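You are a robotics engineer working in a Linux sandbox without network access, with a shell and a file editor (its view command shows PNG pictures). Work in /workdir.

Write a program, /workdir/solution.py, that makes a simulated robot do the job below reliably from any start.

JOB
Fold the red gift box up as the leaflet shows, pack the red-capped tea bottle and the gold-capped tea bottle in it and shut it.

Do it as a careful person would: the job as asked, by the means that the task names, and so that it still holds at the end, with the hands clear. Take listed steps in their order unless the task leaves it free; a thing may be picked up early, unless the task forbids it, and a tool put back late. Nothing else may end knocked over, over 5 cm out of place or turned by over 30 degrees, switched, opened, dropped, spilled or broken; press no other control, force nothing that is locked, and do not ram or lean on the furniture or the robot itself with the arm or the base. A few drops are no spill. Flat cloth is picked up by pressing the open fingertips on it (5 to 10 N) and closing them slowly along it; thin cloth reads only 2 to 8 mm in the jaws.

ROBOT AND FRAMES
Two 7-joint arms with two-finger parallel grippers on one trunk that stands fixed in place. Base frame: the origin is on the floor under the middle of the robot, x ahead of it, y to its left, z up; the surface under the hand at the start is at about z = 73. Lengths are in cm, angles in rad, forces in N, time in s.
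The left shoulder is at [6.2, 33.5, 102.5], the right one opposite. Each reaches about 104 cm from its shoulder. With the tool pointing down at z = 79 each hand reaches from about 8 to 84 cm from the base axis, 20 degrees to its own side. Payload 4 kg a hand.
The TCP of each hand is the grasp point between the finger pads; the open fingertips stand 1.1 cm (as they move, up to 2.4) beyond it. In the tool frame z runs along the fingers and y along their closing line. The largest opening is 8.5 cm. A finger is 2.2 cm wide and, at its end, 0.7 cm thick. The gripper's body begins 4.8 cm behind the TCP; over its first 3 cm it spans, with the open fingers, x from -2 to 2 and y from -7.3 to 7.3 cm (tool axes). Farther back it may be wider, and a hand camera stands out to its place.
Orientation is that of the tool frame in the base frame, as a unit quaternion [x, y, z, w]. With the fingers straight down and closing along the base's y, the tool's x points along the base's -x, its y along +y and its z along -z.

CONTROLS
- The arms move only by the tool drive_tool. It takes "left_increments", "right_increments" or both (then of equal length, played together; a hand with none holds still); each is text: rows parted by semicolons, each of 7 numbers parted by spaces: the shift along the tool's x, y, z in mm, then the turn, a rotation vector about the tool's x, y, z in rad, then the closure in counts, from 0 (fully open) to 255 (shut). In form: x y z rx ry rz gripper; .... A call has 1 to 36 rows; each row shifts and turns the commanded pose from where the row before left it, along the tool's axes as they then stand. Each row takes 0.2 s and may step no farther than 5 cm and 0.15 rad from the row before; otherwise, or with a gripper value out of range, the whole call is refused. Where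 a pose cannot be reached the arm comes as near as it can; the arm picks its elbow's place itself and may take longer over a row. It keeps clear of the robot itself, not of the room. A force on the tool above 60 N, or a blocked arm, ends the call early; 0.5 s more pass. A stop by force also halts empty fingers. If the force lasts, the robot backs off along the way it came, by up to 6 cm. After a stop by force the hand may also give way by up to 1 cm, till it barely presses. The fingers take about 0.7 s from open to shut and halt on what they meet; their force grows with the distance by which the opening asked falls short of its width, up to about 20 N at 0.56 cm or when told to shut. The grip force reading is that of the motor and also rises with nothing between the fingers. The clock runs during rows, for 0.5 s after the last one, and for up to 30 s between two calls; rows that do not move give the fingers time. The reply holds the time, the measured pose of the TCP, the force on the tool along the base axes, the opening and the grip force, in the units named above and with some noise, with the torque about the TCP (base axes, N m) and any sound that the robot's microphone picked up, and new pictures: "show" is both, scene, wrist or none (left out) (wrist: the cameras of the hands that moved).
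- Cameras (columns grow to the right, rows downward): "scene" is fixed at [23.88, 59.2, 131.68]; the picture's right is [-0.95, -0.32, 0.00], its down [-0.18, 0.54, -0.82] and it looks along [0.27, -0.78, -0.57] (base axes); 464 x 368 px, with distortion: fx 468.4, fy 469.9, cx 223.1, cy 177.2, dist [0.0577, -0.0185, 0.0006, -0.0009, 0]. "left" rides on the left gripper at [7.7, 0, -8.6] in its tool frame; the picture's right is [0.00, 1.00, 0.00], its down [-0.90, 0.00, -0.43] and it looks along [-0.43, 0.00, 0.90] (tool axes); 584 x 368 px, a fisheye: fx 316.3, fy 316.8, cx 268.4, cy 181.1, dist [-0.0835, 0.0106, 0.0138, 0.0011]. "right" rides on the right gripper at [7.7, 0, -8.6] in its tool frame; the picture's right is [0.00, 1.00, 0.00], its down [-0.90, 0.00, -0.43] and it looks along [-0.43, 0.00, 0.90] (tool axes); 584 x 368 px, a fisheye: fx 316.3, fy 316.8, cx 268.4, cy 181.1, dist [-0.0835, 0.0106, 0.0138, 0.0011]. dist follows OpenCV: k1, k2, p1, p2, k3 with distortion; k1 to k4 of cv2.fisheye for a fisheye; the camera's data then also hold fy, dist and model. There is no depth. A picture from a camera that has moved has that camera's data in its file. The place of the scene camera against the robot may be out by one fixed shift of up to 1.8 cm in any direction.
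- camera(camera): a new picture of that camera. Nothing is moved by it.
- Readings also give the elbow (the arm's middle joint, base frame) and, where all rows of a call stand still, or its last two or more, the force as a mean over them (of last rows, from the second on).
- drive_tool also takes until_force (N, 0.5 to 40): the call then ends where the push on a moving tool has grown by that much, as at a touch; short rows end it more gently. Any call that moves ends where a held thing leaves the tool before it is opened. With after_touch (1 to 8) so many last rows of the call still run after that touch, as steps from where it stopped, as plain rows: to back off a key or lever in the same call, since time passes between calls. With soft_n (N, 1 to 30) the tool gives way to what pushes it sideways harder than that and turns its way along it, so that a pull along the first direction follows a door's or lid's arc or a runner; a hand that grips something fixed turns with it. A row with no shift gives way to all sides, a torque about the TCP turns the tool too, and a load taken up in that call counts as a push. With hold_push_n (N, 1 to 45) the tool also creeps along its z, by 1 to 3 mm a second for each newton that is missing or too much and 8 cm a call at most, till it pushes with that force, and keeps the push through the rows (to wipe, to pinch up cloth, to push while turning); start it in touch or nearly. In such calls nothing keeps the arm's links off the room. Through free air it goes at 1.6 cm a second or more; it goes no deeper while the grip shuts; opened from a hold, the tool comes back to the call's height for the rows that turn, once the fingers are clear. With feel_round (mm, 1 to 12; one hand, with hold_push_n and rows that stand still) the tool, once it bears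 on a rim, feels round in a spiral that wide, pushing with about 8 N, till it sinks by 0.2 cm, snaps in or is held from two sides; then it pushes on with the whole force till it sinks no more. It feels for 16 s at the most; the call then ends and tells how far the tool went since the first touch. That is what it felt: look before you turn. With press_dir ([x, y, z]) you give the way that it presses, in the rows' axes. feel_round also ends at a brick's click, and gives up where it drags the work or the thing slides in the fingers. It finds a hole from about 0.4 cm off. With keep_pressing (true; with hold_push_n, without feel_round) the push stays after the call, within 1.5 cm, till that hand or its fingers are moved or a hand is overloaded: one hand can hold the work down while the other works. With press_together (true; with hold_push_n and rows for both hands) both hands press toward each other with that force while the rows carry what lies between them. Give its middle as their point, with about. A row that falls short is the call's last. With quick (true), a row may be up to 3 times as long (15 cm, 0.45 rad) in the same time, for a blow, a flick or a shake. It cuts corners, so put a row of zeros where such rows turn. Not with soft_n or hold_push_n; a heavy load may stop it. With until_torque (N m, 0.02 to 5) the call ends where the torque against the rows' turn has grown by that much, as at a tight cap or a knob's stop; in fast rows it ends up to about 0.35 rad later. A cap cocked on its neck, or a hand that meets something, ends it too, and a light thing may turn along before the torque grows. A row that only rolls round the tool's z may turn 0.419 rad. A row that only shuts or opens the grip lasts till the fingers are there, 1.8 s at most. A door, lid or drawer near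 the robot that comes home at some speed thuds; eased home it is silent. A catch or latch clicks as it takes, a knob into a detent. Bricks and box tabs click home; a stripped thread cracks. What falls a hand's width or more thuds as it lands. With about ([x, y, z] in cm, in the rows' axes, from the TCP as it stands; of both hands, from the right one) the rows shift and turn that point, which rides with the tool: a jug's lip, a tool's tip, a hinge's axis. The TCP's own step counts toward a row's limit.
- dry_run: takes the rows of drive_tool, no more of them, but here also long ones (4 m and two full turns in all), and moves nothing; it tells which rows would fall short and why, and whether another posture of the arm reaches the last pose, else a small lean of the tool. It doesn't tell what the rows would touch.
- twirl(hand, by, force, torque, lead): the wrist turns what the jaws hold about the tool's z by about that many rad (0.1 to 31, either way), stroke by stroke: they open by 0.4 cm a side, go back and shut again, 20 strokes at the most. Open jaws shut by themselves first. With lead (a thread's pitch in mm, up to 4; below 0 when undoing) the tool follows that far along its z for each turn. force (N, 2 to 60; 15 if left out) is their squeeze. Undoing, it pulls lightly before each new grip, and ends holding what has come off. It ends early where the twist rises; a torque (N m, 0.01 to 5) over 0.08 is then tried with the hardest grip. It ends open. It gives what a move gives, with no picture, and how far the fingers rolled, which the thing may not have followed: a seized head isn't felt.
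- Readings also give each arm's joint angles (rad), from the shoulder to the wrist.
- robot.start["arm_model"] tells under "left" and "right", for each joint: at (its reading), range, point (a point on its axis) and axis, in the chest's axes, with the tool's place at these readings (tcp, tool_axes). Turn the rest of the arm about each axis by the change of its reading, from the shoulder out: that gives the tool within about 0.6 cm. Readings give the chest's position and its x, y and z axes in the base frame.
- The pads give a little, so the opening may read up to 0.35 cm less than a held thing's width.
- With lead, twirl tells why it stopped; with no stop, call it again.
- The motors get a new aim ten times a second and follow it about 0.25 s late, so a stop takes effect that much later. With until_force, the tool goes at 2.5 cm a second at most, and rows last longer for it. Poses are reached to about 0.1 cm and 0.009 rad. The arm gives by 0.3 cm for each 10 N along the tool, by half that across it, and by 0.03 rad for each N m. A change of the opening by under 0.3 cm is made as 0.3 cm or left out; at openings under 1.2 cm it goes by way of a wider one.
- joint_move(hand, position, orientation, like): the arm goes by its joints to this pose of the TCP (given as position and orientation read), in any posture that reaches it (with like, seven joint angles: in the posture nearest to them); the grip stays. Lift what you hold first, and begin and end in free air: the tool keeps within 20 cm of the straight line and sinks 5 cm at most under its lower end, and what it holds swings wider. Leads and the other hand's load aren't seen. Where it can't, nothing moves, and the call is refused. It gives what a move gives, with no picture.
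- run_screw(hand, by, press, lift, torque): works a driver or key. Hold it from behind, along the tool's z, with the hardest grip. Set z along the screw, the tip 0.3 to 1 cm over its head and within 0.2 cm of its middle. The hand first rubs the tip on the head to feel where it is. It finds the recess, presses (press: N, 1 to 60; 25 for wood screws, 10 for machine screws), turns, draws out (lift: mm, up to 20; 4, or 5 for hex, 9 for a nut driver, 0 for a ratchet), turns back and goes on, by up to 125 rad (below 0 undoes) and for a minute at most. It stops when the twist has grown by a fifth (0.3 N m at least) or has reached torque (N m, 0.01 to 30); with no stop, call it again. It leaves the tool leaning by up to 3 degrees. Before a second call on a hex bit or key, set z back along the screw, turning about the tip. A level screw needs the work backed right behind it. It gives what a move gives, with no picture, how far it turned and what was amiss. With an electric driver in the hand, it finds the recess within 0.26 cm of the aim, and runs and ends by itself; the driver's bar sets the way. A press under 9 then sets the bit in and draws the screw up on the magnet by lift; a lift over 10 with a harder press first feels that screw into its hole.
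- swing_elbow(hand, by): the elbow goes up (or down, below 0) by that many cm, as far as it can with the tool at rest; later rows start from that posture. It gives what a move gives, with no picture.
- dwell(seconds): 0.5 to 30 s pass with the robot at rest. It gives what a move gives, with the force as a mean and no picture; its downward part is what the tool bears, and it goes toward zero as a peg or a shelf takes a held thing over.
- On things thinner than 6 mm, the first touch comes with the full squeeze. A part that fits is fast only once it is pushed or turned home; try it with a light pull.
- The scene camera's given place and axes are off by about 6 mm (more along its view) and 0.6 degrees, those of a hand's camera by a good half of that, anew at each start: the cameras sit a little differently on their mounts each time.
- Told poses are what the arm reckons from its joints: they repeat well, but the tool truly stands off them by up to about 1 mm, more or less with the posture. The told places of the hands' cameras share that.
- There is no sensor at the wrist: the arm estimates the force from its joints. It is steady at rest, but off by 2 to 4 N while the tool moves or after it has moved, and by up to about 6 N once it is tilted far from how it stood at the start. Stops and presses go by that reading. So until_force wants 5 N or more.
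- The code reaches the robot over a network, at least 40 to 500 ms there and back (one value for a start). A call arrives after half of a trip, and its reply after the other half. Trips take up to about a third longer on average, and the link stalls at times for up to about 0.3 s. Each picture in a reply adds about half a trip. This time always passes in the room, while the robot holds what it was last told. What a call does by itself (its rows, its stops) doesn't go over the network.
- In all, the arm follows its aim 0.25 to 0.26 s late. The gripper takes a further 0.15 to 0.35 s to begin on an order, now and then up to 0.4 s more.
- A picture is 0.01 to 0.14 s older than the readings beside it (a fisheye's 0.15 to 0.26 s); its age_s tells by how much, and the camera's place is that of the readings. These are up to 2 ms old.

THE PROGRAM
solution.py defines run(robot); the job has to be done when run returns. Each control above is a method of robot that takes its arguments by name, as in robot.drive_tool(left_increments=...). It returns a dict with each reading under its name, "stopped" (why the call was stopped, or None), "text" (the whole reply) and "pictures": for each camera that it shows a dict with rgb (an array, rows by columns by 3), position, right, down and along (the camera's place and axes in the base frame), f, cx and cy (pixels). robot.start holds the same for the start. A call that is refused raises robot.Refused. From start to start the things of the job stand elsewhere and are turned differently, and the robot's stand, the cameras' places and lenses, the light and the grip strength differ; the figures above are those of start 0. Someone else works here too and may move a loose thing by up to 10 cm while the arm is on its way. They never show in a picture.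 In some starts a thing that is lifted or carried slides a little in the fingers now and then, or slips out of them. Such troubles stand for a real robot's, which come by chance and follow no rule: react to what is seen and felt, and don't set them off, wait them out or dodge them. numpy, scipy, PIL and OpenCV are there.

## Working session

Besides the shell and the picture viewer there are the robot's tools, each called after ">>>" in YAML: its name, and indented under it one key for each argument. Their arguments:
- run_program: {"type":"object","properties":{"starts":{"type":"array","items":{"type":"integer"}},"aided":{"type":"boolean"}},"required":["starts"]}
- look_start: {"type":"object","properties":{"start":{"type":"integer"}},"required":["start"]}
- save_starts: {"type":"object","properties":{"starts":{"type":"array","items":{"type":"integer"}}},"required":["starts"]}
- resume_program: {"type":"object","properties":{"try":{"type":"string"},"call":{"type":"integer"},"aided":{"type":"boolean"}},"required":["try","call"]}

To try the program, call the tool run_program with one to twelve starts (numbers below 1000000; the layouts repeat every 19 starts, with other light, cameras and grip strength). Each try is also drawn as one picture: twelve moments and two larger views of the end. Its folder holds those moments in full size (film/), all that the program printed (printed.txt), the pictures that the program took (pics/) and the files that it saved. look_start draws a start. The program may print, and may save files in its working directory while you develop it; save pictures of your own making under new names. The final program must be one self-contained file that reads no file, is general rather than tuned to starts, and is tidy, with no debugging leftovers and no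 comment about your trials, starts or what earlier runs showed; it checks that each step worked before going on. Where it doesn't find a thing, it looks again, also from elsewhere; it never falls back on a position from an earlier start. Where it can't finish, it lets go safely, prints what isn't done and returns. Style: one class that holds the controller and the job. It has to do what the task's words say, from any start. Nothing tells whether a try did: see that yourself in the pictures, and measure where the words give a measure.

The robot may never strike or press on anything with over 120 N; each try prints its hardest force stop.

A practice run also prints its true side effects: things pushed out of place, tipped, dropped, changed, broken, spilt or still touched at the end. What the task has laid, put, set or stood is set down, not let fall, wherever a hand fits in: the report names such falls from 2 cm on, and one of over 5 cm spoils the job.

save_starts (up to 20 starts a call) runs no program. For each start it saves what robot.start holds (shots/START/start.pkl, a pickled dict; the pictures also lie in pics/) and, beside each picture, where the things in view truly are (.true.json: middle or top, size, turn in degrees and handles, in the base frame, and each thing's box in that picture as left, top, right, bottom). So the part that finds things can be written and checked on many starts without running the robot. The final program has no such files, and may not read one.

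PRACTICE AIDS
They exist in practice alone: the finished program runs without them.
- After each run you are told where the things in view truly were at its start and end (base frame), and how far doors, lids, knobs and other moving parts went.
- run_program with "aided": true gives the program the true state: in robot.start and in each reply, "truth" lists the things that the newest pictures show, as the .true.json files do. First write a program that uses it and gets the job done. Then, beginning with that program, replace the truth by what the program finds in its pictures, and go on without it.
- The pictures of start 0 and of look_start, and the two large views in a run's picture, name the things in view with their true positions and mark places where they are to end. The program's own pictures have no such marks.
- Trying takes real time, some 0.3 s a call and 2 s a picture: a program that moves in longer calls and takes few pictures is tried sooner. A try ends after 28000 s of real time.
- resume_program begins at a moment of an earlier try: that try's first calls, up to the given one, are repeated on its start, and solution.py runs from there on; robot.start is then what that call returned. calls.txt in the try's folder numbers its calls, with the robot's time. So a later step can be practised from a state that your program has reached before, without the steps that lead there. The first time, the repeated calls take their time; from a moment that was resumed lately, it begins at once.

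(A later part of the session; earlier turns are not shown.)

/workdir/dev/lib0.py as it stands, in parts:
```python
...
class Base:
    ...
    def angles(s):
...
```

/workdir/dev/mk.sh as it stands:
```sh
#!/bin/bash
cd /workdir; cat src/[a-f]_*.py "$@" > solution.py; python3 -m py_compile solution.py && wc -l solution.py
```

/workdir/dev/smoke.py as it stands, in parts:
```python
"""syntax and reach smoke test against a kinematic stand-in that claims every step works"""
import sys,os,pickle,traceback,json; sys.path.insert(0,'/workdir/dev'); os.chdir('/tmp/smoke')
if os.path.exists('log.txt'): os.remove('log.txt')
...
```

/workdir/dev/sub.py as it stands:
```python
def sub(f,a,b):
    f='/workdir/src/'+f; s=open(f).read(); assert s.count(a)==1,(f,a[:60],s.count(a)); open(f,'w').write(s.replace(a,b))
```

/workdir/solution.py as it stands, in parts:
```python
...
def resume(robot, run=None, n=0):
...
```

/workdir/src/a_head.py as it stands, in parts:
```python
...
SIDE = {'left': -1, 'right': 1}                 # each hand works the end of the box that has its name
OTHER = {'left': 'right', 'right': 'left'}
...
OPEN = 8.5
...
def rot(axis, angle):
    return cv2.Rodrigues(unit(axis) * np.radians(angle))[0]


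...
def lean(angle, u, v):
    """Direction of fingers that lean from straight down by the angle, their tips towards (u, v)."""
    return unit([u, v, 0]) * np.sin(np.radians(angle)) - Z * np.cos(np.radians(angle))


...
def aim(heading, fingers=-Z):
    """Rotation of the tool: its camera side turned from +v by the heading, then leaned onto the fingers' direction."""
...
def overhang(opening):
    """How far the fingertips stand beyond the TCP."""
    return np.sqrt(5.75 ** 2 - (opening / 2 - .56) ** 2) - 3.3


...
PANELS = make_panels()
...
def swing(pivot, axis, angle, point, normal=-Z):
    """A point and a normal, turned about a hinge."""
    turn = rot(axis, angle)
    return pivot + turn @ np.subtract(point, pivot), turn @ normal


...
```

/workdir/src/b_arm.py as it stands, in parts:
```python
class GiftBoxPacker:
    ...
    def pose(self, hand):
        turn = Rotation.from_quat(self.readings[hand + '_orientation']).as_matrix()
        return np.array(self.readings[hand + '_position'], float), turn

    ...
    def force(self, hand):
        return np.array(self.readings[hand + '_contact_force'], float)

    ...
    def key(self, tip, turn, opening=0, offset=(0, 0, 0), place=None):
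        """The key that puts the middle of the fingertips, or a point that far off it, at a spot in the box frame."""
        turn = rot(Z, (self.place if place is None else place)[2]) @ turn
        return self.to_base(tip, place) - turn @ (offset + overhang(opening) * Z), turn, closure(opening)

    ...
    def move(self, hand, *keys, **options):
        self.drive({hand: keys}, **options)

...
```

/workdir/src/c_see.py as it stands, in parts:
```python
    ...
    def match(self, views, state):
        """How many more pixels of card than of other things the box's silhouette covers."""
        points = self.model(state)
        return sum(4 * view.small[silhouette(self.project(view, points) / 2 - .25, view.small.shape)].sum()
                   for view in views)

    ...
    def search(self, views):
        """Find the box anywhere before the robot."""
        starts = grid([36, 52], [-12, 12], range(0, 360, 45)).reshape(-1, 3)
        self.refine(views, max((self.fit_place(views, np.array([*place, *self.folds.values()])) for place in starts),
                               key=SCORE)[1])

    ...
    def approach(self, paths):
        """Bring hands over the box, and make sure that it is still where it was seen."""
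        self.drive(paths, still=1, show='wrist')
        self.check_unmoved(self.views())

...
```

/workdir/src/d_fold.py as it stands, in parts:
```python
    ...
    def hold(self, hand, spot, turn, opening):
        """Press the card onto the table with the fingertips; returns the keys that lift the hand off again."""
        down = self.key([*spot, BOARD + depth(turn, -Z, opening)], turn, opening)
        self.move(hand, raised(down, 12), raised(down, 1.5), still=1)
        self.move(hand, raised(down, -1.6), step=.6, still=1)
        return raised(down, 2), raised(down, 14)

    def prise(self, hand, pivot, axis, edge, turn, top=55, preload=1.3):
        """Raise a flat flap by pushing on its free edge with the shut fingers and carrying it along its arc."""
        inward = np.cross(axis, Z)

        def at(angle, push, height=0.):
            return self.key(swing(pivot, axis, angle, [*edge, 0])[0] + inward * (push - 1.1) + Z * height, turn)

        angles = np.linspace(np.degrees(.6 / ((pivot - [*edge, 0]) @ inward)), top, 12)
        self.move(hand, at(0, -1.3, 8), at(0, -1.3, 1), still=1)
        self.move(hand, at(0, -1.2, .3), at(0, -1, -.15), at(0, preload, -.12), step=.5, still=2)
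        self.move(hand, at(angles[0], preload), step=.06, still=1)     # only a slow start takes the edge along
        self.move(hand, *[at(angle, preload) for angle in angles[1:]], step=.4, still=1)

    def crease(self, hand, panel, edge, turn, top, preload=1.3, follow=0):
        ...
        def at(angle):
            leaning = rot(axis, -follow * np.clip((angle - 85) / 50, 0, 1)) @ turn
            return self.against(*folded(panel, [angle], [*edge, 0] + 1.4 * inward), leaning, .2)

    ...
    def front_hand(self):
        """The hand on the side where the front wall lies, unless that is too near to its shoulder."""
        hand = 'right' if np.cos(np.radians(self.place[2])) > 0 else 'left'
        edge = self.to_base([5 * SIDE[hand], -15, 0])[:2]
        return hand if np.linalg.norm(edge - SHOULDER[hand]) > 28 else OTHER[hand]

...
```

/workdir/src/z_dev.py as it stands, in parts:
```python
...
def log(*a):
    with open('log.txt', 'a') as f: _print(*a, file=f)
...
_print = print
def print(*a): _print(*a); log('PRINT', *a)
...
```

```bash
cd /workdir && python3 - <<'EOF'
import sys; sys.path.insert(0,'/workdir/dev')
from sub import sub
sub('d_fold.py','''        angles = np.linspace(np.degrees(.6 / ((pivot - [*edge, 0]) @ inward)), top, 12)
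        self.move(hand, at(0, -1.3, 8), at(0, -1.3, 1), still=1)
        self.move(hand, at(0, -1.2, .3), at(0, -1, -.15), at(0, preload, -.12), step=.5, still=2)
        self.move(hand, at(angles[0], preload), step=.06, still=1)     # only a slow start takes the edge along
        self.move(hand, *[at(angle, preload) for angle in angles[1:]], step=.4, still=1)
''','''        first = np.degrees(.4 / ((pivot - [*edge, 0]) @ inward))
        self.move(hand, at(0, -1.3, 8), at(0, -1.3, 1), still=1)
        self.move(hand, at(0, -1.2, .3), at(0, -1, -.15), at(0, preload - .3, -.12), step=.5, still=2)
        self.move(hand, at(first, preload - .3), step=.3, still=2)      # a small lift first takes the edge off the table
        self.move(hand, at(first, -1), step=1, still=1)
        self.move(hand, at(0, -1, -.15), at(0, preload, -.12), step=.5, still=2)
        for angle in np.linspace(first, top, 7):
            self.move(hand, at(angle, preload), step=.3)
''')
EOF
cat > /tmp/r.py <<'EOF'
class Enough(Exception): pass
class Cut(Dev):
    def crease_wing(s, hand): raise Enough()
def run(robot):
    try: Cut(robot).run()
    except Enough: pass
    except Exception as e: log(traceback.format_exc()); _print('CRASH', repr(e)[:150])
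EOF
dev/mk.sh src/z_dev.py /tmp/r.py
```

```text
1316 solution.py
```

>>> run_program:
  starts: [713,104,593,7]
  aided: true

```text
start 713: the program ran to its end; ended at 261 s after 106 calls; force stops 0; side effects: none; picture: runs/071_start713/film.png
truly, at the start (base frame, cm): red gift box middle [50.4, 1.8, 73.1], turned -124.0 degrees; red-capped tea bottle middle [41.2, 30.9, 80.3], turned 153.0 degrees; red gift box inside top [50.7, 1.5, 73.3], turned -124.0 degrees; gold-capped tea bottle middle [62.4, -30.9, 80.3], turned 143.0 degrees; red bottle cap middle [41.2, 30.9, 87.2], turned 153.0 degrees; red gift box left inner wall middle [61.6, 18.7, 73.1], turned to 0.0 degrees (shut 90.0, open 0.0); red gift box left front ear middle [48.9, 17.5, 73.1], turned to -0.0 degrees (shut 90.0, open 0.0); red gift box left wall top middle [59.6, 15.7, 73.1], turned to 0.0 degrees (shut 90.0, open 0.0); red gift box left outer wall middle [57.6, 12.6, 73.1], turned to 0.0 degrees (shut 90.0, open 0.0); red gift box left back ear middle [65.5, 6.6, 73.1], turned to 0.0 degrees (shut 90.0, open 0.0); red gift box front wall middle [42.0, 7.3, 73.1], turned to 0.0 degrees (shut 90.0, open 0.0); ice tube middle [56.0, 61.5, 76.3], turned -90.0 degrees; red tasting sign middle [47.0, 62.0, 77.4], turned -90.0 degrees; ice tube cap middle [64.5, 61.5, 73.8], turned -90.0 degrees; tap button middle [41.5, 63.7, 74.8], turned -90.0 degrees; red gift box back wall middle [58.8, -3.8, 73.1], turned to -0.0 degrees (shut 90.0, open 0.0)
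truly, at the end (base frame, cm): red gift box middle [37.6, 5.4, 73.2], turned -87.0 degrees; red-capped tea bottle middle [62.9, 45.1, 80.3], turned 153.0 degrees; red gift box inside top [38.0, 5.4, 73.3], turned -87.0 degrees; gold-capped tea bottle middle [63.0, -44.4, 80.3], turned 146.0 degrees; red gift box left front ear middle [29.6, 17.4, 76.3], turned to 0.0 degrees (shut 90.0, open 0.0); red gift box left inner wall middle [36.7, 25.7, 73.2], turned to 0.0 degrees (shut 90.0, open 0.0); red gift box left wall top middle [36.9, 22.1, 73.2], turned to 0.0 degrees (shut 90.0, open 0.0); red gift box left outer wall middle [37.0, 18.4, 73.2], turned to 0.0 degrees (shut 90.0, open 0.0); red gift box left back ear middle [47.0, 18.2, 73.2], turned to 0.1 degrees (shut 90.0, open 0.0); red gift box right back ear middle [48.1, -6.4, 73.2], turned to 0.1 degrees (shut 90.0, open 0.0); red bottle cap middle [62.9, 45.1, 87.2], turned 153.0 degrees; red gift box right inner wall middle [38.6, -14.9, 73.2], turned to -0.0 degrees (shut 90.0, open 0.0); red gift box right wall top middle [38.4, -11.2, 73.2], turned to 0.0 degrees (shut 90.0, open 0.0); red gift box right outer wall middle [38.2, -7.6, 73.2], turned to 0.0 degrees (shut 90.0, open 0.0); red gift box right front ear middle [30.8, -7.2, 76.3], turned to 0.0 degrees (shut 90.0, open 0.0); red gift box right lid wing middle [58.2, -4.7, 73.2], turned to 0.1 degrees (shut 90.0, open 0.0)
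truly, parts that move: red gift box left inner wall turns from 90 (shut) to 0 (open) degrees: 0 at the start, 0 to 0 on the way, 0 at the end; red gift box left front ear turns from 90 (shut) to 0 (open) degrees: -0 at the start, -0 to -0 on the way, 0 at the end; red gift box left wall top turns from 90 (shut) to 0 (open) degrees: 0 at the start, 0 to 0 on the way, 0 at the end; red gift box left outer wall turns from 90 (shut) to 0 (open) degrees: 0 at the start, 0 to 0.1 on the way, 0 at the end; red gift box left back ear turns from 90 (shut) to 0 (open) degrees: 0 at the start, 0 to 0.1 on the way, 0.1 at the end; red gift box front wall turns from 90 (shut) to 0 (open) degrees: 0 at the start, 0 to 132.3 on the way, 77.1 at the end; red gift box back wall turns from 90 (shut) to 0 (open) degrees: -0 at the start, -0.4 to 0.1 on the way, -0.3 at the end; red gift box right front ear turns from 90 (shut) to 0 (open) degrees: -0 at the start, -0 to -0 on the way, 0 at the end

start 104: the program ran to its end; ended at 446 s after 211 calls; force stops 0; side effects: none; picture: runs/071_start104/film.png
truly, at the start (base frame, cm): red gift box middle [42.7, 0.8, 73.1], turned -85.0 degrees; red-capped tea bottle middle [49.4, 37.6, 80.3], turned -170.0 degrees; red gift box inside top [43.1, 0.8, 73.3], turned -85.0 degrees; gold-capped tea bottle middle [70.6, -25.3, 80.3], turned -93.0 degrees; red bottle cap middle [49.4, 37.6, 87.2], turned -170.0 degrees; yellow lane tag middle [50.5, -72.7, 75.7], turned -90.0 degrees; tag rack middle [50.5, -81.5, 73.9], turned -90.0 degrees; red gift box left inner wall middle [40.8, 21.0, 73.1], turned to 0.0 degrees (shut 90.0, open 0.0); red gift box left wall top middle [41.2, 17.4, 73.1], turned to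 0.0 degrees (shut 90.0, open 0.0); red gift box left back ear middle [51.4, 14.0, 73.1], turned to 0.0 degrees (shut 90.0, open 0.0); red gift box left outer wall middle [41.5, 13.7, 73.1], turned to 0.0 degrees (shut 90.0, open 0.0); red gift box left lid wing middle [61.7, 13.7, 73.1], turned to 0.0 degrees (shut 90.0, open 0.0); red gift box left front ear middle [31.7, 12.1, 73.1], turned to -0.0 degrees (shut 90.0, open 0.0); red gift box back wall middle [52.8, 1.8, 73.1], turned to -0.0 degrees (shut 90.0, open 0.0); red gift box lid middle [62.6, 2.7, 73.1], turned to -0.0 degrees (shut 90.0, open 0.0); red gift box front wall middle [32.8, -0.2, 73.1], turned to 0.0 degrees (shut 90.0, open 0.0)
truly, at the end (base frame, cm): red gift box middle [36.9, 4.2, 73.2], turned -82.0 degrees; red-capped tea bottle middle [62.8, 45.2, 80.3], turned -170.0 degrees; red gift box inside top [37.3, 4.3, 73.3], turned -82.0 degrees; gold-capped tea bottle middle [62.8, -44.3, 80.3], turned -95.0 degrees; red gift box left inner wall middle [34.1, 24.4, 73.2], turned to 0.0 degrees (shut 90.0, open 0.0); red gift box left front ear middle [27.8, 15.4, 76.3], turned to 0.1 degrees (shut 90.0, open 0.0); red gift box left wall top middle [34.6, 20.8, 73.2], turned to 0.0 degrees (shut 90.0, open 0.0); red gift box left back ear middle [45.0, 17.8, 73.2], turned to 0.0 degrees (shut 90.0, open 0.0); red gift box left outer wall middle [35.1, 17.1, 73.2], turned to -0.0 degrees (shut 90.0, open 0.0); red gift box right back ear middle [48.5, -6.5, 73.2], turned to 0.3 degrees (shut 90.0, open 0.0); red gift box right wall top middle [39.3, -12.3, 73.2], turned to -0.0 degrees (shut 90.0, open 0.0); red gift box right inner wall middle [39.8, -15.9, 73.2], turned to -0.0 degrees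 (shut 90.0, open 0.0); red gift box right front ear middle [31.3, -9.0, 76.3], turned to 0.0 degrees (shut 90.0, open 0.0); red gift box right outer wall middle [38.8, -8.6, 73.2], turned to 0.1 degrees (shut 90.0, open 0.0); red bottle cap middle [62.8, 45.2, 87.2], turned -170.0 degrees; red gift box right lid wing middle [58.4, -3.8, 73.2], turned to 0.2 degrees (shut 90.0, open 0.0)
truly, parts that move: red gift box left inner wall turns from 90 (shut) to 0 (open) degrees: 0 at the start, 0 to 0 on the way, 0 at the end; red gift box left wall top turns from 90 (shut) to 0 (open) degrees: 0 at the start, 0 to 0 on the way, 0 at the end; red gift box left back ear turns from 90 (shut) to 0 (open) degrees: 0 at the start, 0 to 0 on the way, 0 at the end; red gift box left outer wall turns from 90 (shut) to 0 (open) degrees: 0 at the start, 0 to 0.1 on the way, -0 at the end; red gift box left lid wing turns from 90 (shut) to 0 (open) degrees: 0 at the start, 0 to 0 on the way, 0 at the end; red gift box left front ear turns from 90 (shut) to 0 (open) degrees: -0 at the start, -0 to 0.1 on the way, 0.1 at the end; red gift box back wall turns from 90 (shut) to 0 (open) degrees: -0 at the start, -0 to -0 on the way, -0 at the end; red gift box lid turns from 90 (shut) to 0 (open) degrees: -0 at the start, -0 to -0 on the way, 0 at the end

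start 593: the program ran to its end; ended at 222 s after 105 calls; force stops 0; side effects: none; picture: runs/071_start593/film.png
truly, at the start (base frame, cm): red gift box middle [49.6, -1.2, 73.1], turned -45.0 degrees; red-capped tea bottle middle [39.3, 37.4, 80.3], turned 105.0 degrees; red gift box inside top [49.8, -0.9, 73.3], turned -45.0 degrees; gold-capped tea bottle middle [48.9, -31.0, 80.3], turned -44.0 degrees; gold bottle cap middle [48.9, -31.0, 87.2], turned -44.0 degrees; red bottle cap middle [39.3, 37.4, 87.2], turned 105.0 degrees; red gift box right front ear middle [51.2, -16.9, 73.1], turned to -0.0 degrees (shut 90.0, open 0.0); red gift box right outer wall middle [58.7, -10.4, 73.1], turned to 0.0 degrees (shut 90.0, open 0.0); red gift box right wall top middle [61.3, -13.0, 73.1], turned to 0.0 degrees (shut 90.0, open 0.0); red gift box right inner wall middle [63.9, -15.6, 73.1], turned to 0.0 degrees (shut 90.0, open 0.0); red gift box front wall middle [42.4, -8.3, 73.1], turned to 0.0 degrees (shut 90.0, open 0.0); red gift box left lid wing middle [56.0, 20.8, 73.1], turned to 0.0 degrees (shut 90.0, open 0.0); red gift box left back ear middle [47.9, 14.5, 73.1], turned to 0.0 degrees (shut 90.0, open 0.0); red gift box right back ear middle [65.3, -3.0, 73.1], turned to 0.0 degrees (shut 90.0, open 0.0); red gift box left inner wall middle [35.2, 13.2, 73.1], turned to 0.0 degrees (shut 90.0, open 0.0); red gift box left wall top middle [37.8, 10.6, 73.1], turned to 0.0 degrees (shut 90.0, open 0.0)
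truly, at the end (base frame, cm): red gift box middle [37.5, 5.3, 73.2], turned -87.0 degrees; red-capped tea bottle middle [62.7, 44.9, 80.3], turned 105.0 degrees; red gift box inside top [37.9, 5.3, 73.3], turned -87.0 degrees; gold-capped tea bottle middle [63.1, -43.8, 80.3], turned -45.0 degrees; red gift box left front ear middle [29.5, 17.3, 76.3], turned to 0.0 degrees (shut 90.0, open 0.0); red gift box left inner wall middle [36.5, 25.6, 73.2], turned to -0.0 degrees (shut 90.0, open 0.0); red gift box left wall top middle [36.7, 22.0, 73.2], turned to -0.0 degrees (shut 90.0, open 0.0); red gift box left outer wall middle [36.9, 18.3, 73.2], turned to 0.0 degrees (shut 90.0, open 0.0); red gift box left back ear middle [46.8, 18.1, 73.2], turned to 0.0 degrees (shut 90.0, open 0.0); red gift box right back ear middle [48.0, -6.5, 73.2], turned to 0.3 degrees (shut 90.0, open 0.0); red bottle cap middle [62.7, 44.9, 87.2], turned 105.0 degrees; red gift box right inner wall middle [38.5, -15.0, 73.2], turned to -0.0 degrees (shut 90.0, open 0.0); red gift box right wall top middle [38.3, -11.4, 73.2], turned to 0.0 degrees (shut 90.0, open 0.0); red gift box right outer wall middle [38.1, -7.7, 73.2], turned to 0.3 degrees (shut 90.0, open 0.0); red gift box right front ear middle [30.7, -7.4, 76.3], turned to 0.0 degrees (shut 90.0, open 0.0); red gift box right lid wing middle [58.1, -4.7, 73.2], turned to 0.3 degrees (shut 90.0, open 0.0)
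truly, parts that move: red gift box right front ear turns from 90 (shut) to 0 (open) degrees: -0 at the start, -0 to -0 on the way, 0 at the end; red gift box right outer wall turns from 90 (shut) to 0 (open) degrees: 0 at the start, 0 to 0.3 on the way, 0.3 at the end; red gift box right wall top turns from 90 (shut) to 0 (open) degrees: 0 at the start, 0 to 0 on the way, 0 at the end; red gift box right inner wall turns from 90 (shut) to 0 (open) degrees: 0 at the start, 0 to 0 on the way, -0 at the end; red gift box front wall turns from 90 (shut) to 0 (open) degrees: 0 at the start, 0 to 132.8 on the way, 77.2 at the end; red gift box left lid wing turns from 90 (shut) to 0 (open) degrees: 0 at the start, 0 to 0.1 on the way, 0.1 at the end; red gift box left back ear turns from 90 (shut) to 0 (open) degrees: 0 at the start, 0 to 0 on the way, 0 at the end; red gift box right back ear turns from 90 (shut) to 0 (open) degrees: 0 at the start, 0 to 0.3 on the way, 0.3 at the end

start 7: the program ran to its end; ended at 353 s after 162 calls; force stops 0; side effects: none; picture: runs/071_start7/film.png
truly, at the start (base frame, cm): red gift box middle [44.2, 6.6, 73.1], turned -89.0 degrees; red-capped tea bottle middle [60.7, 25.6, 80.3], turned 123.0 degrees; red gift box inside top [44.6, 6.7, 73.3], turned -89.0 degrees; gold-capped tea bottle middle [71.3, -30.5, 80.3], turned 16.0 degrees; red bottle cap middle [60.7, 25.6, 87.2], turned 123.0 degrees; gold bottle cap middle [71.3, -30.5, 87.2], turned 16.0 degrees; red gift box right inner wall middle [44.7, -13.7, 73.1], turned to 0.0 degrees (shut 90.0, open 0.0); red gift box right wall top middle [44.7, -10.0, 73.1], turned to 0.0 degrees (shut 90.0, open 0.0); red gift box right back ear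 middle [54.5, -5.4, 73.1], turned to 0.0 degrees (shut 90.0, open 0.0); red gift box right outer wall middle [44.6, -6.3, 73.1], turned to 0.0 degrees (shut 90.0, open 0.0); red gift box right lid wing middle [64.6, -3.9, 73.1], turned to 0.0 degrees (shut 90.0, open 0.0); red gift box left inner wall middle [43.8, 27.0, 73.1], turned to 0.0 degrees (shut 90.0, open 0.0); red gift box left wall top middle [43.8, 23.3, 73.1], turned to 0.0 degrees (shut 90.0, open 0.0); red gift box right front ear middle [34.6, -5.9, 73.1], turned to -0.0 degrees (shut 90.0, open 0.0); red gift box left outer wall middle [43.9, 19.6, 73.1], turned to 0.0 degrees (shut 90.0, open 0.0); red gift box left back ear middle [53.9, 19.2, 73.1], turned to 0.0 degrees (shut 90.0, open 0.0)
truly, at the end (base frame, cm): red gift box middle [37.4, 4.8, 73.2], turned -85.0 degrees; red-capped tea bottle middle [62.9, 45.1, 80.3], turned 123.0 degrees; red gift box inside top [37.8, 4.9, 73.3], turned -85.0 degrees; gold-capped tea bottle middle [62.9, -39.1, 80.3], turned 16.0 degrees; red gift box left front ear middle [28.9, 16.5, 76.3], turned to 0.0 degrees (shut 90.0, open 0.0); red gift box left inner wall middle [35.7, 25.1, 73.2], turned to 0.0 degrees (shut 90.0, open 0.0); red gift box left wall top middle [36.0, 21.5, 73.2], turned to 0.0 degrees (shut 90.0, open 0.0); red gift box left outer wall middle [36.3, 17.8, 73.2], turned to -0.0 degrees (shut 90.0, open 0.0); red gift box left back ear middle [46.3, 17.9, 73.2], turned to 0.1 degrees (shut 90.0, open 0.0); red gift box right back ear middle [48.3, -6.6, 73.2], turned to 0.1 degrees (shut 90.0, open 0.0); red gift box right wall top middle [38.8, -11.8, 73.2], turned to -0.0 degrees (shut 90.0, open 0.0); red gift box right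 inner wall middle [39.1, -15.4, 73.2], turned to -0.0 degrees (shut 90.0, open 0.0); red bottle cap middle [62.9, 45.1, 87.2], turned 123.0 degrees; red gift box right outer wall middle [38.5, -8.1, 73.2], turned to 0.0 degrees (shut 90.0, open 0.0); red gift box right front ear middle [30.9, -8.1, 76.3], turned to 0.0 degrees (shut 90.0, open 0.0); gold bottle cap middle [62.9, -39.1, 87.2], turned 16.0 degrees
truly, parts that move: red gift box right inner wall turns from 90 (shut) to 0 (open) degrees: 0 at the start, 0 to 0 on the way, -0 at the end; red gift box right wall top turns from 90 (shut) to 0 (open) degrees: 0 at the start, 0 to 0 on the way, -0 at the end; red gift box right back ear turns from 90 (shut) to 0 (open) degrees: 0 at the start, 0 to 0.1 on the way, 0.1 at the end; red gift box right outer wall turns from 90 (shut) to 0 (open) degrees: 0 at the start, 0 to 0.1 on the way, 0 at the end; red gift box right lid wing turns from 90 (shut) to 0 (open) degrees: 0 at the start, 0 to 0.1 on the way, 0.1 at the end; red gift box left inner wall turns from 90 (shut) to 0 (open) degrees: 0 at the start, 0 to 0 on the way, 0 at the end; red gift box left wall top turns from 90 (shut) to 0 (open) degrees: 0 at the start, 0 to 0 on the way, 0 at the end; red gift box right front ear turns from 90 (shut) to 0 (open) degrees: -0 at the start, -0 to -0 on the way, 0 at the end
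```

```bash
cd /workdir && cat > dev/prise.py <<'EOF'
import glob,re,sys
for d in sorted(glob.glob('/workdir/runs/%s*'%sys.argv[1]),key=lambda d:int(d.split('start')[-1])):
    L=open(d+'/log.txt').read().split('\n'); out=[]; prev=None
    for l in L:
        m=re.match(r'\[(\d+) ',l)
        if m and ' take:' in l: look=m[1]
        if m and ' prise:' in l: prev=l
        elif m and prev:
            ok=re.search(r'(\w+)=(\d\d)',prev.split('|')[1]); out.append(ok[0] if ok else 'FAIL@'+look); prev=None
    print(d.split('/')[-1],*out,'| short',sum('out of reach' in l for l in L),*[l[6:90] for l in L if l.startswith('PRINT While')])
EOF
python3 dev/prise.py 071; grep -h "prise:" runs/071_start104/log.txt | cut -c1-110 | head -26
```

```text
071_start7 FAIL@55 fwall=57 FAIL@115 tuck=63 | short 0
071_start104 FAIL@55 FAIL@80 fwall=58 FAIL@140 FAIL@164 tuck=61 | short 0
071_start593 fwall=59 tuck=62 | short 0
071_start713 fwall=59 tuck=61 | short 0
[59 128s] prise:646 R(5.0 -15.8 1.0) F(-0 1 -2) | 
[60 131s] prise:647 R(5.1 -14.1 -0.1) F(2 -9 4) | @45.6,0.9,-84
[61 132s] prise:648 R(5.2 -14.0 0.3) F(2 -8 -1) | fwall=3
[62 134s] prise:649 R(5.0 -15.5 0.4) F(0 1 -1) | fwall=1
[63 136s] prise:650 R(5.1 -13.9 -0.1) F(3 -11 2) | 
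[64 137s] prise:652 R(5.2 -13.8 0.3) F(2 -10 -2) | @45.8,0.9,-83 fwall=4
[65 138s] prise:652 R(5.1 -13.7 1.2) F(3 -8 -3) | fwall=11
[66 140s] prise:652 R(5.0 -12.7 2.5) F(3 1 -0) | fwall=0
[67 141s] prise:652 R(5.0 -12.4 3.3) F(1 1 -2) | 
[68 143s] prise:652 R(5.0 -11.9 4.2) F(1 1 -2) | 
[69 144s] prise:652 R(5.0 -11.2 4.9) F(2 2 -1) | 
[70 146s] prise:652 R(5.0 -10.4 5.6) F(1 2 -2) | 
[84 178s] prise:646 R(5.0 -15.7 1.0) F(1 1 -1) | 
[85 181s] prise:647 R(5.1 -14.0 -0.1) F(1 -7 2) | @46.1,0.9,-83
[86 182s] prise:648 R(5.1 -13.9 0.2) F(0 -5 -2) | @46.2,0.8,-82 fwall=2
[87 184s] prise:649 R(5.0 -15.4 0.4) F(2 2 -1) | 
[88 186s] prise:650 R(5.0 -13.7 -0.1) F(1 -10 2) | fwall=0
[89 187s] prise:652 R(5.1 -13.6 0.2) F(1 -9 -3) | @46.4,0.8,-82 fwall=3
[90 188s] prise:652 R(5.0 -13.0 1.4) F(0 1 -2) | fwall=-0
[91 190s] prise:652 R(5.0 -12.7 2.3) F(1 2 -2) | 
[92 192s] prise:652 R(5.0 -12.3 3.3) F(1 1 -2) | 
[93 193s] prise:652 R(5.0 -11.8 4.2) F(1 -1 -1) | 
[94 194s] prise:652 R(5.0 -11.1 4.9) F(0 -0 -1) | 
[95 196s] prise:652 R(5.0 -10.4 5.6) F(2 1 -2) | 
[109 229s] prise:646 R(5.0 -15.7 1.0) F(2 1 -1) | 
[110 232s] prise:647 R(5.1 -14.0 -0.1) F(2 -10 2) | @46.6,0.8,-81
```

```bash
cd /workdir && cat > /tmp/r.py <<'EOF'
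@guarded
def run(robot):
    s = resume(robot, '071_start104', 55)
    hand = s.front_hand(); side = SIDE[hand]; holding = rot(Z, 20 * side) @ aim(0, lean(30, 0, -1))
    s.approach({OTHER[hand]: [s.key([0, 2, 20], holding, OPEN)], hand: [s.key([11 * side, -16, 22], aim(0))]})
    s.hold(OTHER[hand], (0, 2), holding, OPEN)
    turn = aim(0); edge = (5 * side, -13.35); preload = 1.3
    _, pivot, axis, _ = PANELS['front wall']; inward = np.cross(axis, Z)
    def at(angle, push, height=0.):
        return s.key(swing(pivot, axis, angle, [*edge, 0])[0] + inward * (push - 1.1) + Z * height, turn)
    def go(what, *keys, **kw):
        s.move(hand, *keys, show='wrist', **kw)
        p, R = s.pose(hand); tip = p + R[:, 2] * overhang(0); B = rot(Z, s.place[2])
        log('   P', what, 'tip z %.2f' % (tip[2] - 73), 'wall', s.robot.true['front wall']['now'], B.T @ s.force(hand))
    s.move(hand, at(0, -1.3, 8), at(0, -1.3, 1), still=1)
    for top, wait in ((4, 0), (4, 15), (4, 15), (8, 15), (8, 15)):
        go('in', at(0, -1.2, .3), at(0, -1, -.15), at(0, preload, -.12), step=.5, still=2)
        go('up', at(top, preload), step=.15, still=wait)
        go('down', at(0, preload - .2, .1), step=.15)
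        go('out', at(0, -1, .1), step=.5)
    go('in', at(0, -1.2, .3), at(0, -1, -.15), at(0, preload, -.12), step=.5, still=2)
    go('arc', *[at(angle, preload) for angle in np.linspace(0, 55, 13)[1:]], step=.4, still=1)
EOF
dev/mk.sh src/z_dev.py src/r.py /tmp/r.py
```

```text
1346 solution.py
```

>>> resume_program:
  try: "071_start104"
  call: 55
  aided: true

```text
start 104: the program ran to its end; ended at 187 s after 29 calls; force stops 0; side effects: gift box is still touched; picture: runs/072_start104/film.png
truly, at the start (base frame, cm): red gift box middle [42.7, 0.8, 73.1], turned -85.0 degrees; red-capped tea bottle middle [49.4, 37.6, 80.3], turned -170.0 degrees; red gift box inside top [43.1, 0.8, 73.3], turned -85.0 degrees; gold-capped tea bottle middle [70.6, -25.3, 80.3], turned -93.0 degrees; red bottle cap middle [49.4, 37.6, 87.2], turned -170.0 degrees; yellow lane tag middle [50.5, -72.7, 75.7], turned -90.0 degrees; tag rack middle [50.5, -81.5, 73.9], turned -90.0 degrees; red gift box left inner wall middle [40.8, 21.0, 73.1], turned to 0.0 degrees (shut 90.0, open 0.0); red gift box left wall top middle [41.2, 17.4, 73.1], turned to 0.0 degrees (shut 90.0, open 0.0); red gift box left back ear middle [51.4, 14.0, 73.1], turned to 0.0 degrees (shut 90.0, open 0.0); red gift box left outer wall middle [41.5, 13.7, 73.1], turned to 0.0 degrees (shut 90.0, open 0.0); red gift box left lid wing middle [61.7, 13.7, 73.1], turned to 0.0 degrees (shut 90.0, open 0.0); red gift box left front ear middle [31.7, 12.1, 73.1], turned to -0.0 degrees (shut 90.0, open 0.0); red gift box back wall middle [52.8, 1.8, 73.1], turned to -0.0 degrees (shut 90.0, open 0.0); red gift box lid middle [62.6, 2.7, 73.1], turned to -0.0 degrees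 (shut 90.0, open 0.0); red gift box front wall middle [32.8, -0.2, 73.1], turned to 0.0 degrees (shut 90.0, open 0.0)
truly, at the end (base frame, cm): red gift box middle [45.9, 0.8, 73.1], turned -83.0 degrees; red-capped tea bottle middle [62.8, 45.2, 80.3], turned -170.0 degrees; red gift box inside top [46.3, 0.9, 73.3], turned -83.0 degrees; gold-capped tea bottle middle [62.8, -44.3, 80.3], turned -95.0 degrees; red gift box back wall middle [55.9, 2.1, 73.1], turned to 0.0 degrees (shut 90.0, open 0.0); red gift box front wall middle [36.0, -0.4, 73.2], turned to 0.6 degrees (shut 90.0, open 0.0); red gift box right front ear middle [37.6, -12.6, 73.2], turned to 0.0 degrees (shut 90.0, open 0.0); red gift box left outer wall middle [44.4, 13.7, 73.2], turned to 0.0 degrees (shut 90.0, open 0.0); red gift box right outer wall middle [47.5, -12.1, 73.2], turned to 0.0 degrees (shut 90.0, open 0.0); red gift box left back ear middle [54.3, 14.3, 73.2], turned to 0.0 degrees (shut 90.0, open 0.0); red gift box right back ear middle [57.3, -10.2, 73.2], turned to 0.0 degrees (shut 90.0, open 0.0); red gift box left wall top middle [43.9, 17.4, 73.2], turned to 0.0 degrees (shut 90.0, open 0.0); red gift box right wall top middle [47.9, -15.7, 73.2], turned to -0.0 degrees (shut 90.0, open 0.0); red gift box left front ear middle [34.6, 11.9, 73.2], turned to 0.0 degrees (shut 90.0, open 0.0); red gift box lid middle [65.7, 3.2, 73.1], turned to -0.0 degrees (shut 90.0, open 0.0); red gift box left inner wall middle [43.5, 21.0, 73.2], turned to 0.0 degrees (shut 90.0, open 0.0)
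truly, parts that move: red gift box left inner wall turns from 90 (shut) to 0 (open) degrees: 0 at the start, 0 to 0 on the way, 0 at the end; red gift box left wall top turns from 90 (shut) to 0 (open) degrees: 0 at the start, 0 to 0 on the way, 0 at the end; red gift box left back ear turns from 90 (shut) to 0 (open) degrees: 0 at the start, 0 to 0 on the way, 0 at the end; red gift box left outer wall turns from 90 (shut) to 0 (open) degrees: 0 at the start, 0 to 0 on the way, 0 at the end; red gift box left lid wing turns from 90 (shut) to 0 (open) degrees: 0 at the start, 0 to 0 on the way, 0 at the end; red gift box left front ear turns from 90 (shut) to 0 (open) degrees: -0 at the start, -0 to -0 on the way, 0 at the end; red gift box back wall turns from 90 (shut) to 0 (open) degrees: -0 at the start, -0 to -0 on the way, 0 at the end; red gift box lid turns from 90 (shut) to 0 (open) degrees: -0 at the start, -0 to -0 on the way, -0 at the end
```

```bash
cd /workdir && grep "   P\|CRASH" runs/072*/log.txt | cut -c1-120
```

```text
   P in tip z -0.06 wall -0.0 [ 2.67 -9.8   2.4 ]
   P up tip z 0.32 wall 3.2 [ 2.   -6.32 -2.3 ]
   P down tip z 0.10 wall 1.3 [ 1.83 -3.9  -1.3 ]
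   P out tip z 0.21 wall 1.2 [ 2.61  1.05 -0.9 ]
   P in tip z -0.05 wall 0.7 [-0.13 -6.52  0.9 ]
   P up tip z 0.40 wall 4.6 [ 2.41 -5.16 -1.8 ]
   P down tip z 0.15 wall 2.5 [ 2.55 -2.76 -0.7 ]
   P out tip z 0.18 wall 1.3 [ 1.29  1.88 -1.1 ]
   P in tip z -0.07 wall 0.7 [-0.74 -6.56 -0.9 ]
   P up tip z 0.43 wall 4.8 [ 0.96 -6.72 -2.9 ]
   P down tip z 0.22 wall 3.0 [ 0.03 -4.83 -1.6 ]
   P out tip z 0.22 wall 1.1 [-0.1   1.01 -0.4 ]
   P in tip z -0.04 wall 0.2 [ 2.84 -5.9  -1.5 ]
   P up tip z 1.11 wall 0.6 [ 0.77 -0.38 -2.1 ]
   P down tip z 0.28 wall 0.3 [ 0.99  0.91 -0.9 ]
   P out tip z 0.24 wall 0.3 [ 1.01  1.11 -1.4 ]
   P in tip z 0.02 wall -0.0 [-0.39 -7.1  -1.4 ]
   P up tip z 1.07 wall 0.6 [ 1.31  1.08 -1.1 ]
   P down tip z 0.26 wall 0.3 [ 1.48  0.76 -1.5 ]
   P out tip z 0.28 wall 0.3 [ 1.06  0.6  -1.9 ]
   P in tip z 0.03 wall -0.0 [-0.86 -4.74 -0.9 ]
   P arc tip z 5.68 wall 0.6 [ 1.61  1.05 -2.1 ]
```

```bash
cd /workdir; ls; wc -l src/*.py; cat dev/mk.sh; cat src/a_head.py
```

```text
__pycache__
dev
pics
runs
shots
solution.py
src
start0
  233 src/a_head.py
  130 src/b_arm.py
  265 src/c_see.py
  379 src/d_fold.py
  113 src/e_bottle.py
  107 src/f_job.py
   15 src/r.py
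   82 src/z_dev.py
 1324 total
#!/bin/bash
cd /workdir; cat src/[a-f]_*.py "$@" > solution.py; python3 -m py_compile solution.py && wc -l solution.py
"""Fold the red gift box, pack the two tea bottles in it and shut it.

Lengths are in cm and angles in degrees. Work on the box is planned in the box frame: its origin lies on the table
under the middle of the box's bottom, u runs to the right along the front wall, v towards the lid and z up.
A key is a goal for one hand: (place of the TCP, rotation of the tool, closure), in the base frame.
"""
import re
from operator import itemgetter
from types import SimpleNamespace

import cv2
import numpy as np
from scipy.ndimage import distance_transform_edt, map_coordinates
from scipy.optimize import least_squares
from scipy.spatial.transform import Rotation

X, Y, Z = np.eye(3)
SCORE = itemgetter(0)
SIDE = {'left': -1, 'right': 1}                 # each hand works the end of the box that has its name
OTHER = {'left': 'right', 'right': 'left'}
TABLE = 73.
PLATFORM = 17.5                                 # the card has to stay ahead of the robot's platform
SHOULDER = {'left': (6.2, 33.5), 'right': (6.2, -33.5)}
POSTURE = [-.2, .4, -.4, 1.5, .15, 1.3, -.5]    # elbow up, wrist not flipped
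CAMERA = np.array([7.7, 0, -8.6])               # in the tool frame
OPEN = 8.5
MOST_ROWS = 36
BOARD = .28
MID = BOARD / 2
LOCKED = ('outer wall', 'wall top', 'inner wall', 'back ear', 'front ear')
CAP_HEIGHT, CAP_WIDTH, BOTTLE_HEIGHT, BOTTLE_RADIUS = 14.2, 4., 15., 2.85
LOW, HIGH = 1.6, 9.5                            # a bottle is carried this high over the table, and over a wall


def unit(vector):
    return np.asarray(vector, float) / np.linalg.norm(vector)


def rot(axis, angle):
    return cv2.Rodrigues(unit(axis) * np.radians(angle))[0]


def wrap(angle):
    return (angle + 180) % 360 - 180


def lean(angle, u, v):
    """Direction of fingers that lean from straight down by the angle, their tips towards (u, v)."""
    return unit([u, v, 0]) * np.sin(np.radians(angle)) - Z * np.cos(np.radians(angle))


def tilt(u, v):
    """Direction of the fingers of a hand that stands off by (u, v) for each cm of its height."""
    return unit([-u, -v, -1])


def aim(heading, fingers=-Z):
    """Rotation of the tool: its camera side turned from +v by the heading, then leaned onto the fingers' direction."""
    upright = rot(Z, heading) @ np.column_stack([Y, X, -Z])
    axis = np.cross(-Z, fingers)
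    if np.linalg.norm(axis) < 1e-9:
        return upright
    return rot(axis, np.degrees(np.arccos(-unit(fingers)[2]))) @ upright


def between(hand, start, end, share):
    """The key part of the way from one to another. The wrist rolls the way that avoids its stop."""
    middle = 30 * SIDE[hand] - 90
    headings = []
    for _, turn, _ in (start, end):
        x = aim(0, turn[:, 2]).T @ turn[:, 0]
        headings.append(middle + wrap(np.degrees(np.arctan2(-x[1], x[0])) - middle))
    weights = np.array([1 - share, share])
    return weights @ [start[0], end[0]], aim(weights @ headings, weights @ [start[1][:, 2], end[1][:, 2]]), end[2]


def closure(opening):
    return int(np.clip(round(255 * (1 - opening / OPEN)), 0, 255))


def overhang(opening):
    """How far the fingertips stand beyond the TCP."""
    return np.sqrt(5.75 ** 2 - (opening / 2 - .56) ** 2) - 3.3


def depth(turn, direction, opening=0):
    """How far the corners of the fingertips reach beyond their middle in a direction."""
    corners = np.array([[1.1, opening / 2 + .72, 0], [.7, opening / 2 + 1.3, -.55]])
    along = turn.T @ direction
    return max(corners @ [abs(along[0]), abs(along[1]), along[2]])


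def raised(key, height):
    return key[0] + height * Z, key[1], key[2]


def lifted(key, height):
    """The key, raised if need be to a height over the table."""
    return raised(key, max(0., TABLE + height - key[0][2]))


def gripping(key, opening=0):
    return key[0], key[1], closure(opening)


def viewpoint(eye, target, heading=-90):
    """The key that puts the hand's camera at the eye and the target where the fingers don't hide it."""
    turn = aim(heading, unit(np.subtract(target, eye))) @ rot(Y, 14.4)
    return eye - turn @ CAMERA, turn, closure(0)


def side_viewpoints(x):
    """Keys from which each hand's camera overlooks its side of the table."""
    return {hand: viewpoint(np.array([x, -33 * side, TABLE + 51]), [x + 10, -38 * side, TABLE])
            for hand, side in SIDE.items()}


def trace(corners):
    """Points along a flat outline, about a centimetre apart."""
    corners = np.array([(u, v, MID) for u, v in corners])
    return np.vstack([np.linspace(start, end, int(np.linalg.norm(end - start)) + 1, endpoint=False)
                      for start, end in zip(corners, np.roll(corners, -1, axis=0))])


def make_panels():
    """The flat blank, as name: (parent, point on the hinge, hinge axis, outline)."""
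    def whole(half):
        return half + [(-u, v) for u, v in half[::-1]]

    panels = {
        'bottom': (None, (0, 0), X, whole([(9.62, -6.7), (9.62, 6.7)])),
        'front wall': ('bottom', (0, -6.7), -X, whole([(9.3, -13.35), (9.3, -6.7)])),
        'back wall': ('bottom', (0, 6.7), X, whole([(9.3, 6.7), (9.3, 13.4)])),
        'lid': ('back wall', (0, 13.4), X, whole([(8.5, 13.4), (8.5, 26.45)])),
        'tuck': ('lid', (0, 26.45), X, whole([(7.95, 26.45), (7.95, 31.2), (7.5, 32.1), (6.6, 32.5)]))}
    ear = [(9.3, 7.05), (15.2, 7.1), (15.5, 7.4), (15.5, 11.6), (13.3, 13), (9.3, 13.2)]
    for end, side in SIDE.items():
        for name, parent, outline in (
                ('outer wall', 'bottom', [(9.62, -6.75), (16.33, -6.75), (16.33, 6.75), (9.62, 6.75)]),
                ('wall top', end + ' outer wall', [(16.33, -6.4), (17.02, -6.4), (17.02, 6.4), (16.33, 6.4)]),
                ('inner wall', end + ' wall top', [(17.02, -6.4), (23.55, -6.1), (23.55, 6.1), (17.02, 6.4)]),
                ('back ear', 'back wall', ear),
                ('front ear', 'front wall', [(u, -v) for u, v in ear]),
                ('wing', 'lid', [(8.5, 13.7), (10, 14.1), (12.4, 16.4), (14.1, 19.2), (14.1, 23.8), (8.5, 25.9)])):
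            outline = [(side * u, v) for u, v in outline]
            panels[f'{end} {name}'] = (parent, outline[0], -side * Y, outline)
    return {name: (parent, np.array([*pivot, MID]), axis, trace(outline))
            for name, (parent, pivot, axis, outline) in panels.items()}


PANELS = make_panels()
BREAKS = np.cumsum([len(outline) for *_, outline in PANELS.values()])[:-1]


def swing(pivot, axis, angle, point, normal=-Z):
    """A point and a normal, turned about a hinge."""
    turn = rot(axis, angle)
    return pivot + turn @ np.subtract(point, pivot), turn @ normal


def folded(panel, angles, point, normal=-Z):
    """Where a point of the flat blank and its normal go when the panel, its parent and so on turn by the angles."""
    for angle in angles:
        panel, pivot, axis, _ = PANELS[panel]
        point, normal = swing(pivot, axis, angle, point, normal)
    return point, normal


def outlines(angles):
    """The outlines of the panels in the box frame, with the hinges at these angles."""
    frames, result = {None: (np.eye(3), np.zeros(3))}, []
    for angle, (name, (parent, pivot, axis, outline)) in zip(angles, PANELS.items()):
        (turn, shift), fold = frames[parent], rot(axis, angle)
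        turn, shift = frames[name] = turn @ fold, shift + turn @ (pivot - fold @ pivot)
        result.append(outline @ turn.T + shift)
    return np.vstack(result)


def silhouette(pixels, shape):
    """The mask that the panels cover, from the pixels of their outlines."""
    mask = np.zeros(shape, np.uint8)
    for loop in np.split(np.round(16 * pixels).astype(np.int32), BREAKS):
        cv2.fillPoly(mask, [loop], 1, shift=4)
    return mask > 0


def climb(score, state, steps, levels):
    """Hill-climb a score along each coordinate, with ever smaller steps; returns the best score and its state."""
    best = score(state)
    for scale in .5 ** np.arange(levels):
        moves, before = np.diag(scale * np.asarray(steps, float))[np.flatnonzero(steps)], None
        while best != before:
            before = best
            for move in moves:
                best, state = max((best, state), *[(score(trial), trial) for trial in (state + move, state - move)],
                                  key=SCORE)
    return best, state


def sample(image, pixels):
    """An image's values at pixels, 0 beyond its border."""
    return map_coordinates(image, [pixels[..., 1], pixels[..., 0]], output=float, order=1)


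def ramp(values, zero, one):
    return np.clip((values - zero) / (one - zero), 0, 1)


def grid(*axes):
    """All combinations of the values along the axes."""
    return np.stack(np.meshgrid(*axes, indexing='ij'), axis=-1).astype(float)


def rings(*sections):
    """Points round an upright bottle, from its middle, and their normals; a section is (radius, height, slope)."""
    turns = Rotation.from_rotvec(np.outer(np.linspace(0, 2 * np.pi, 12, endpoint=False), Z))
    return (np.vstack([turns.apply([radius, 0, height - BOTTLE_HEIGHT / 2]) for radius, height, _ in sections]),
            np.vstack([turns.apply(rot(Y, -slope) @ X) for *_, slope in sections]))


def bottle_points(poses, part):
    """A part's points and normals for bottles at poses: x and y of the middle, tilt (0 or 90) and heading."""
    turns = Rotation.from_euler('yz', poses[:, 2:], degrees=True).inv().as_matrix()
    middles = np.column_stack([poses[:, :2], TABLE + np.where(poses[:, 2], BOTTLE_RADIUS, BOTTLE_HEIGHT / 2)])
    return middles[:, None] + part[0] @ turns, part[1] @ turns


CAP = rings((1.8, 15, 90), (1.9, 13.6, 0))
TEA = rings((2.3, 12.2, 45), (2.7, 11.3, 25), (2.6, 1, 0))
BODY = rings(*[(2.6, height, 0) for height in (3, 5.5, 8)])
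CELLS = grid(np.arange(10, 100, .5), np.arange(-70, 70, .5), [TABLE])[:, :, 0]
```

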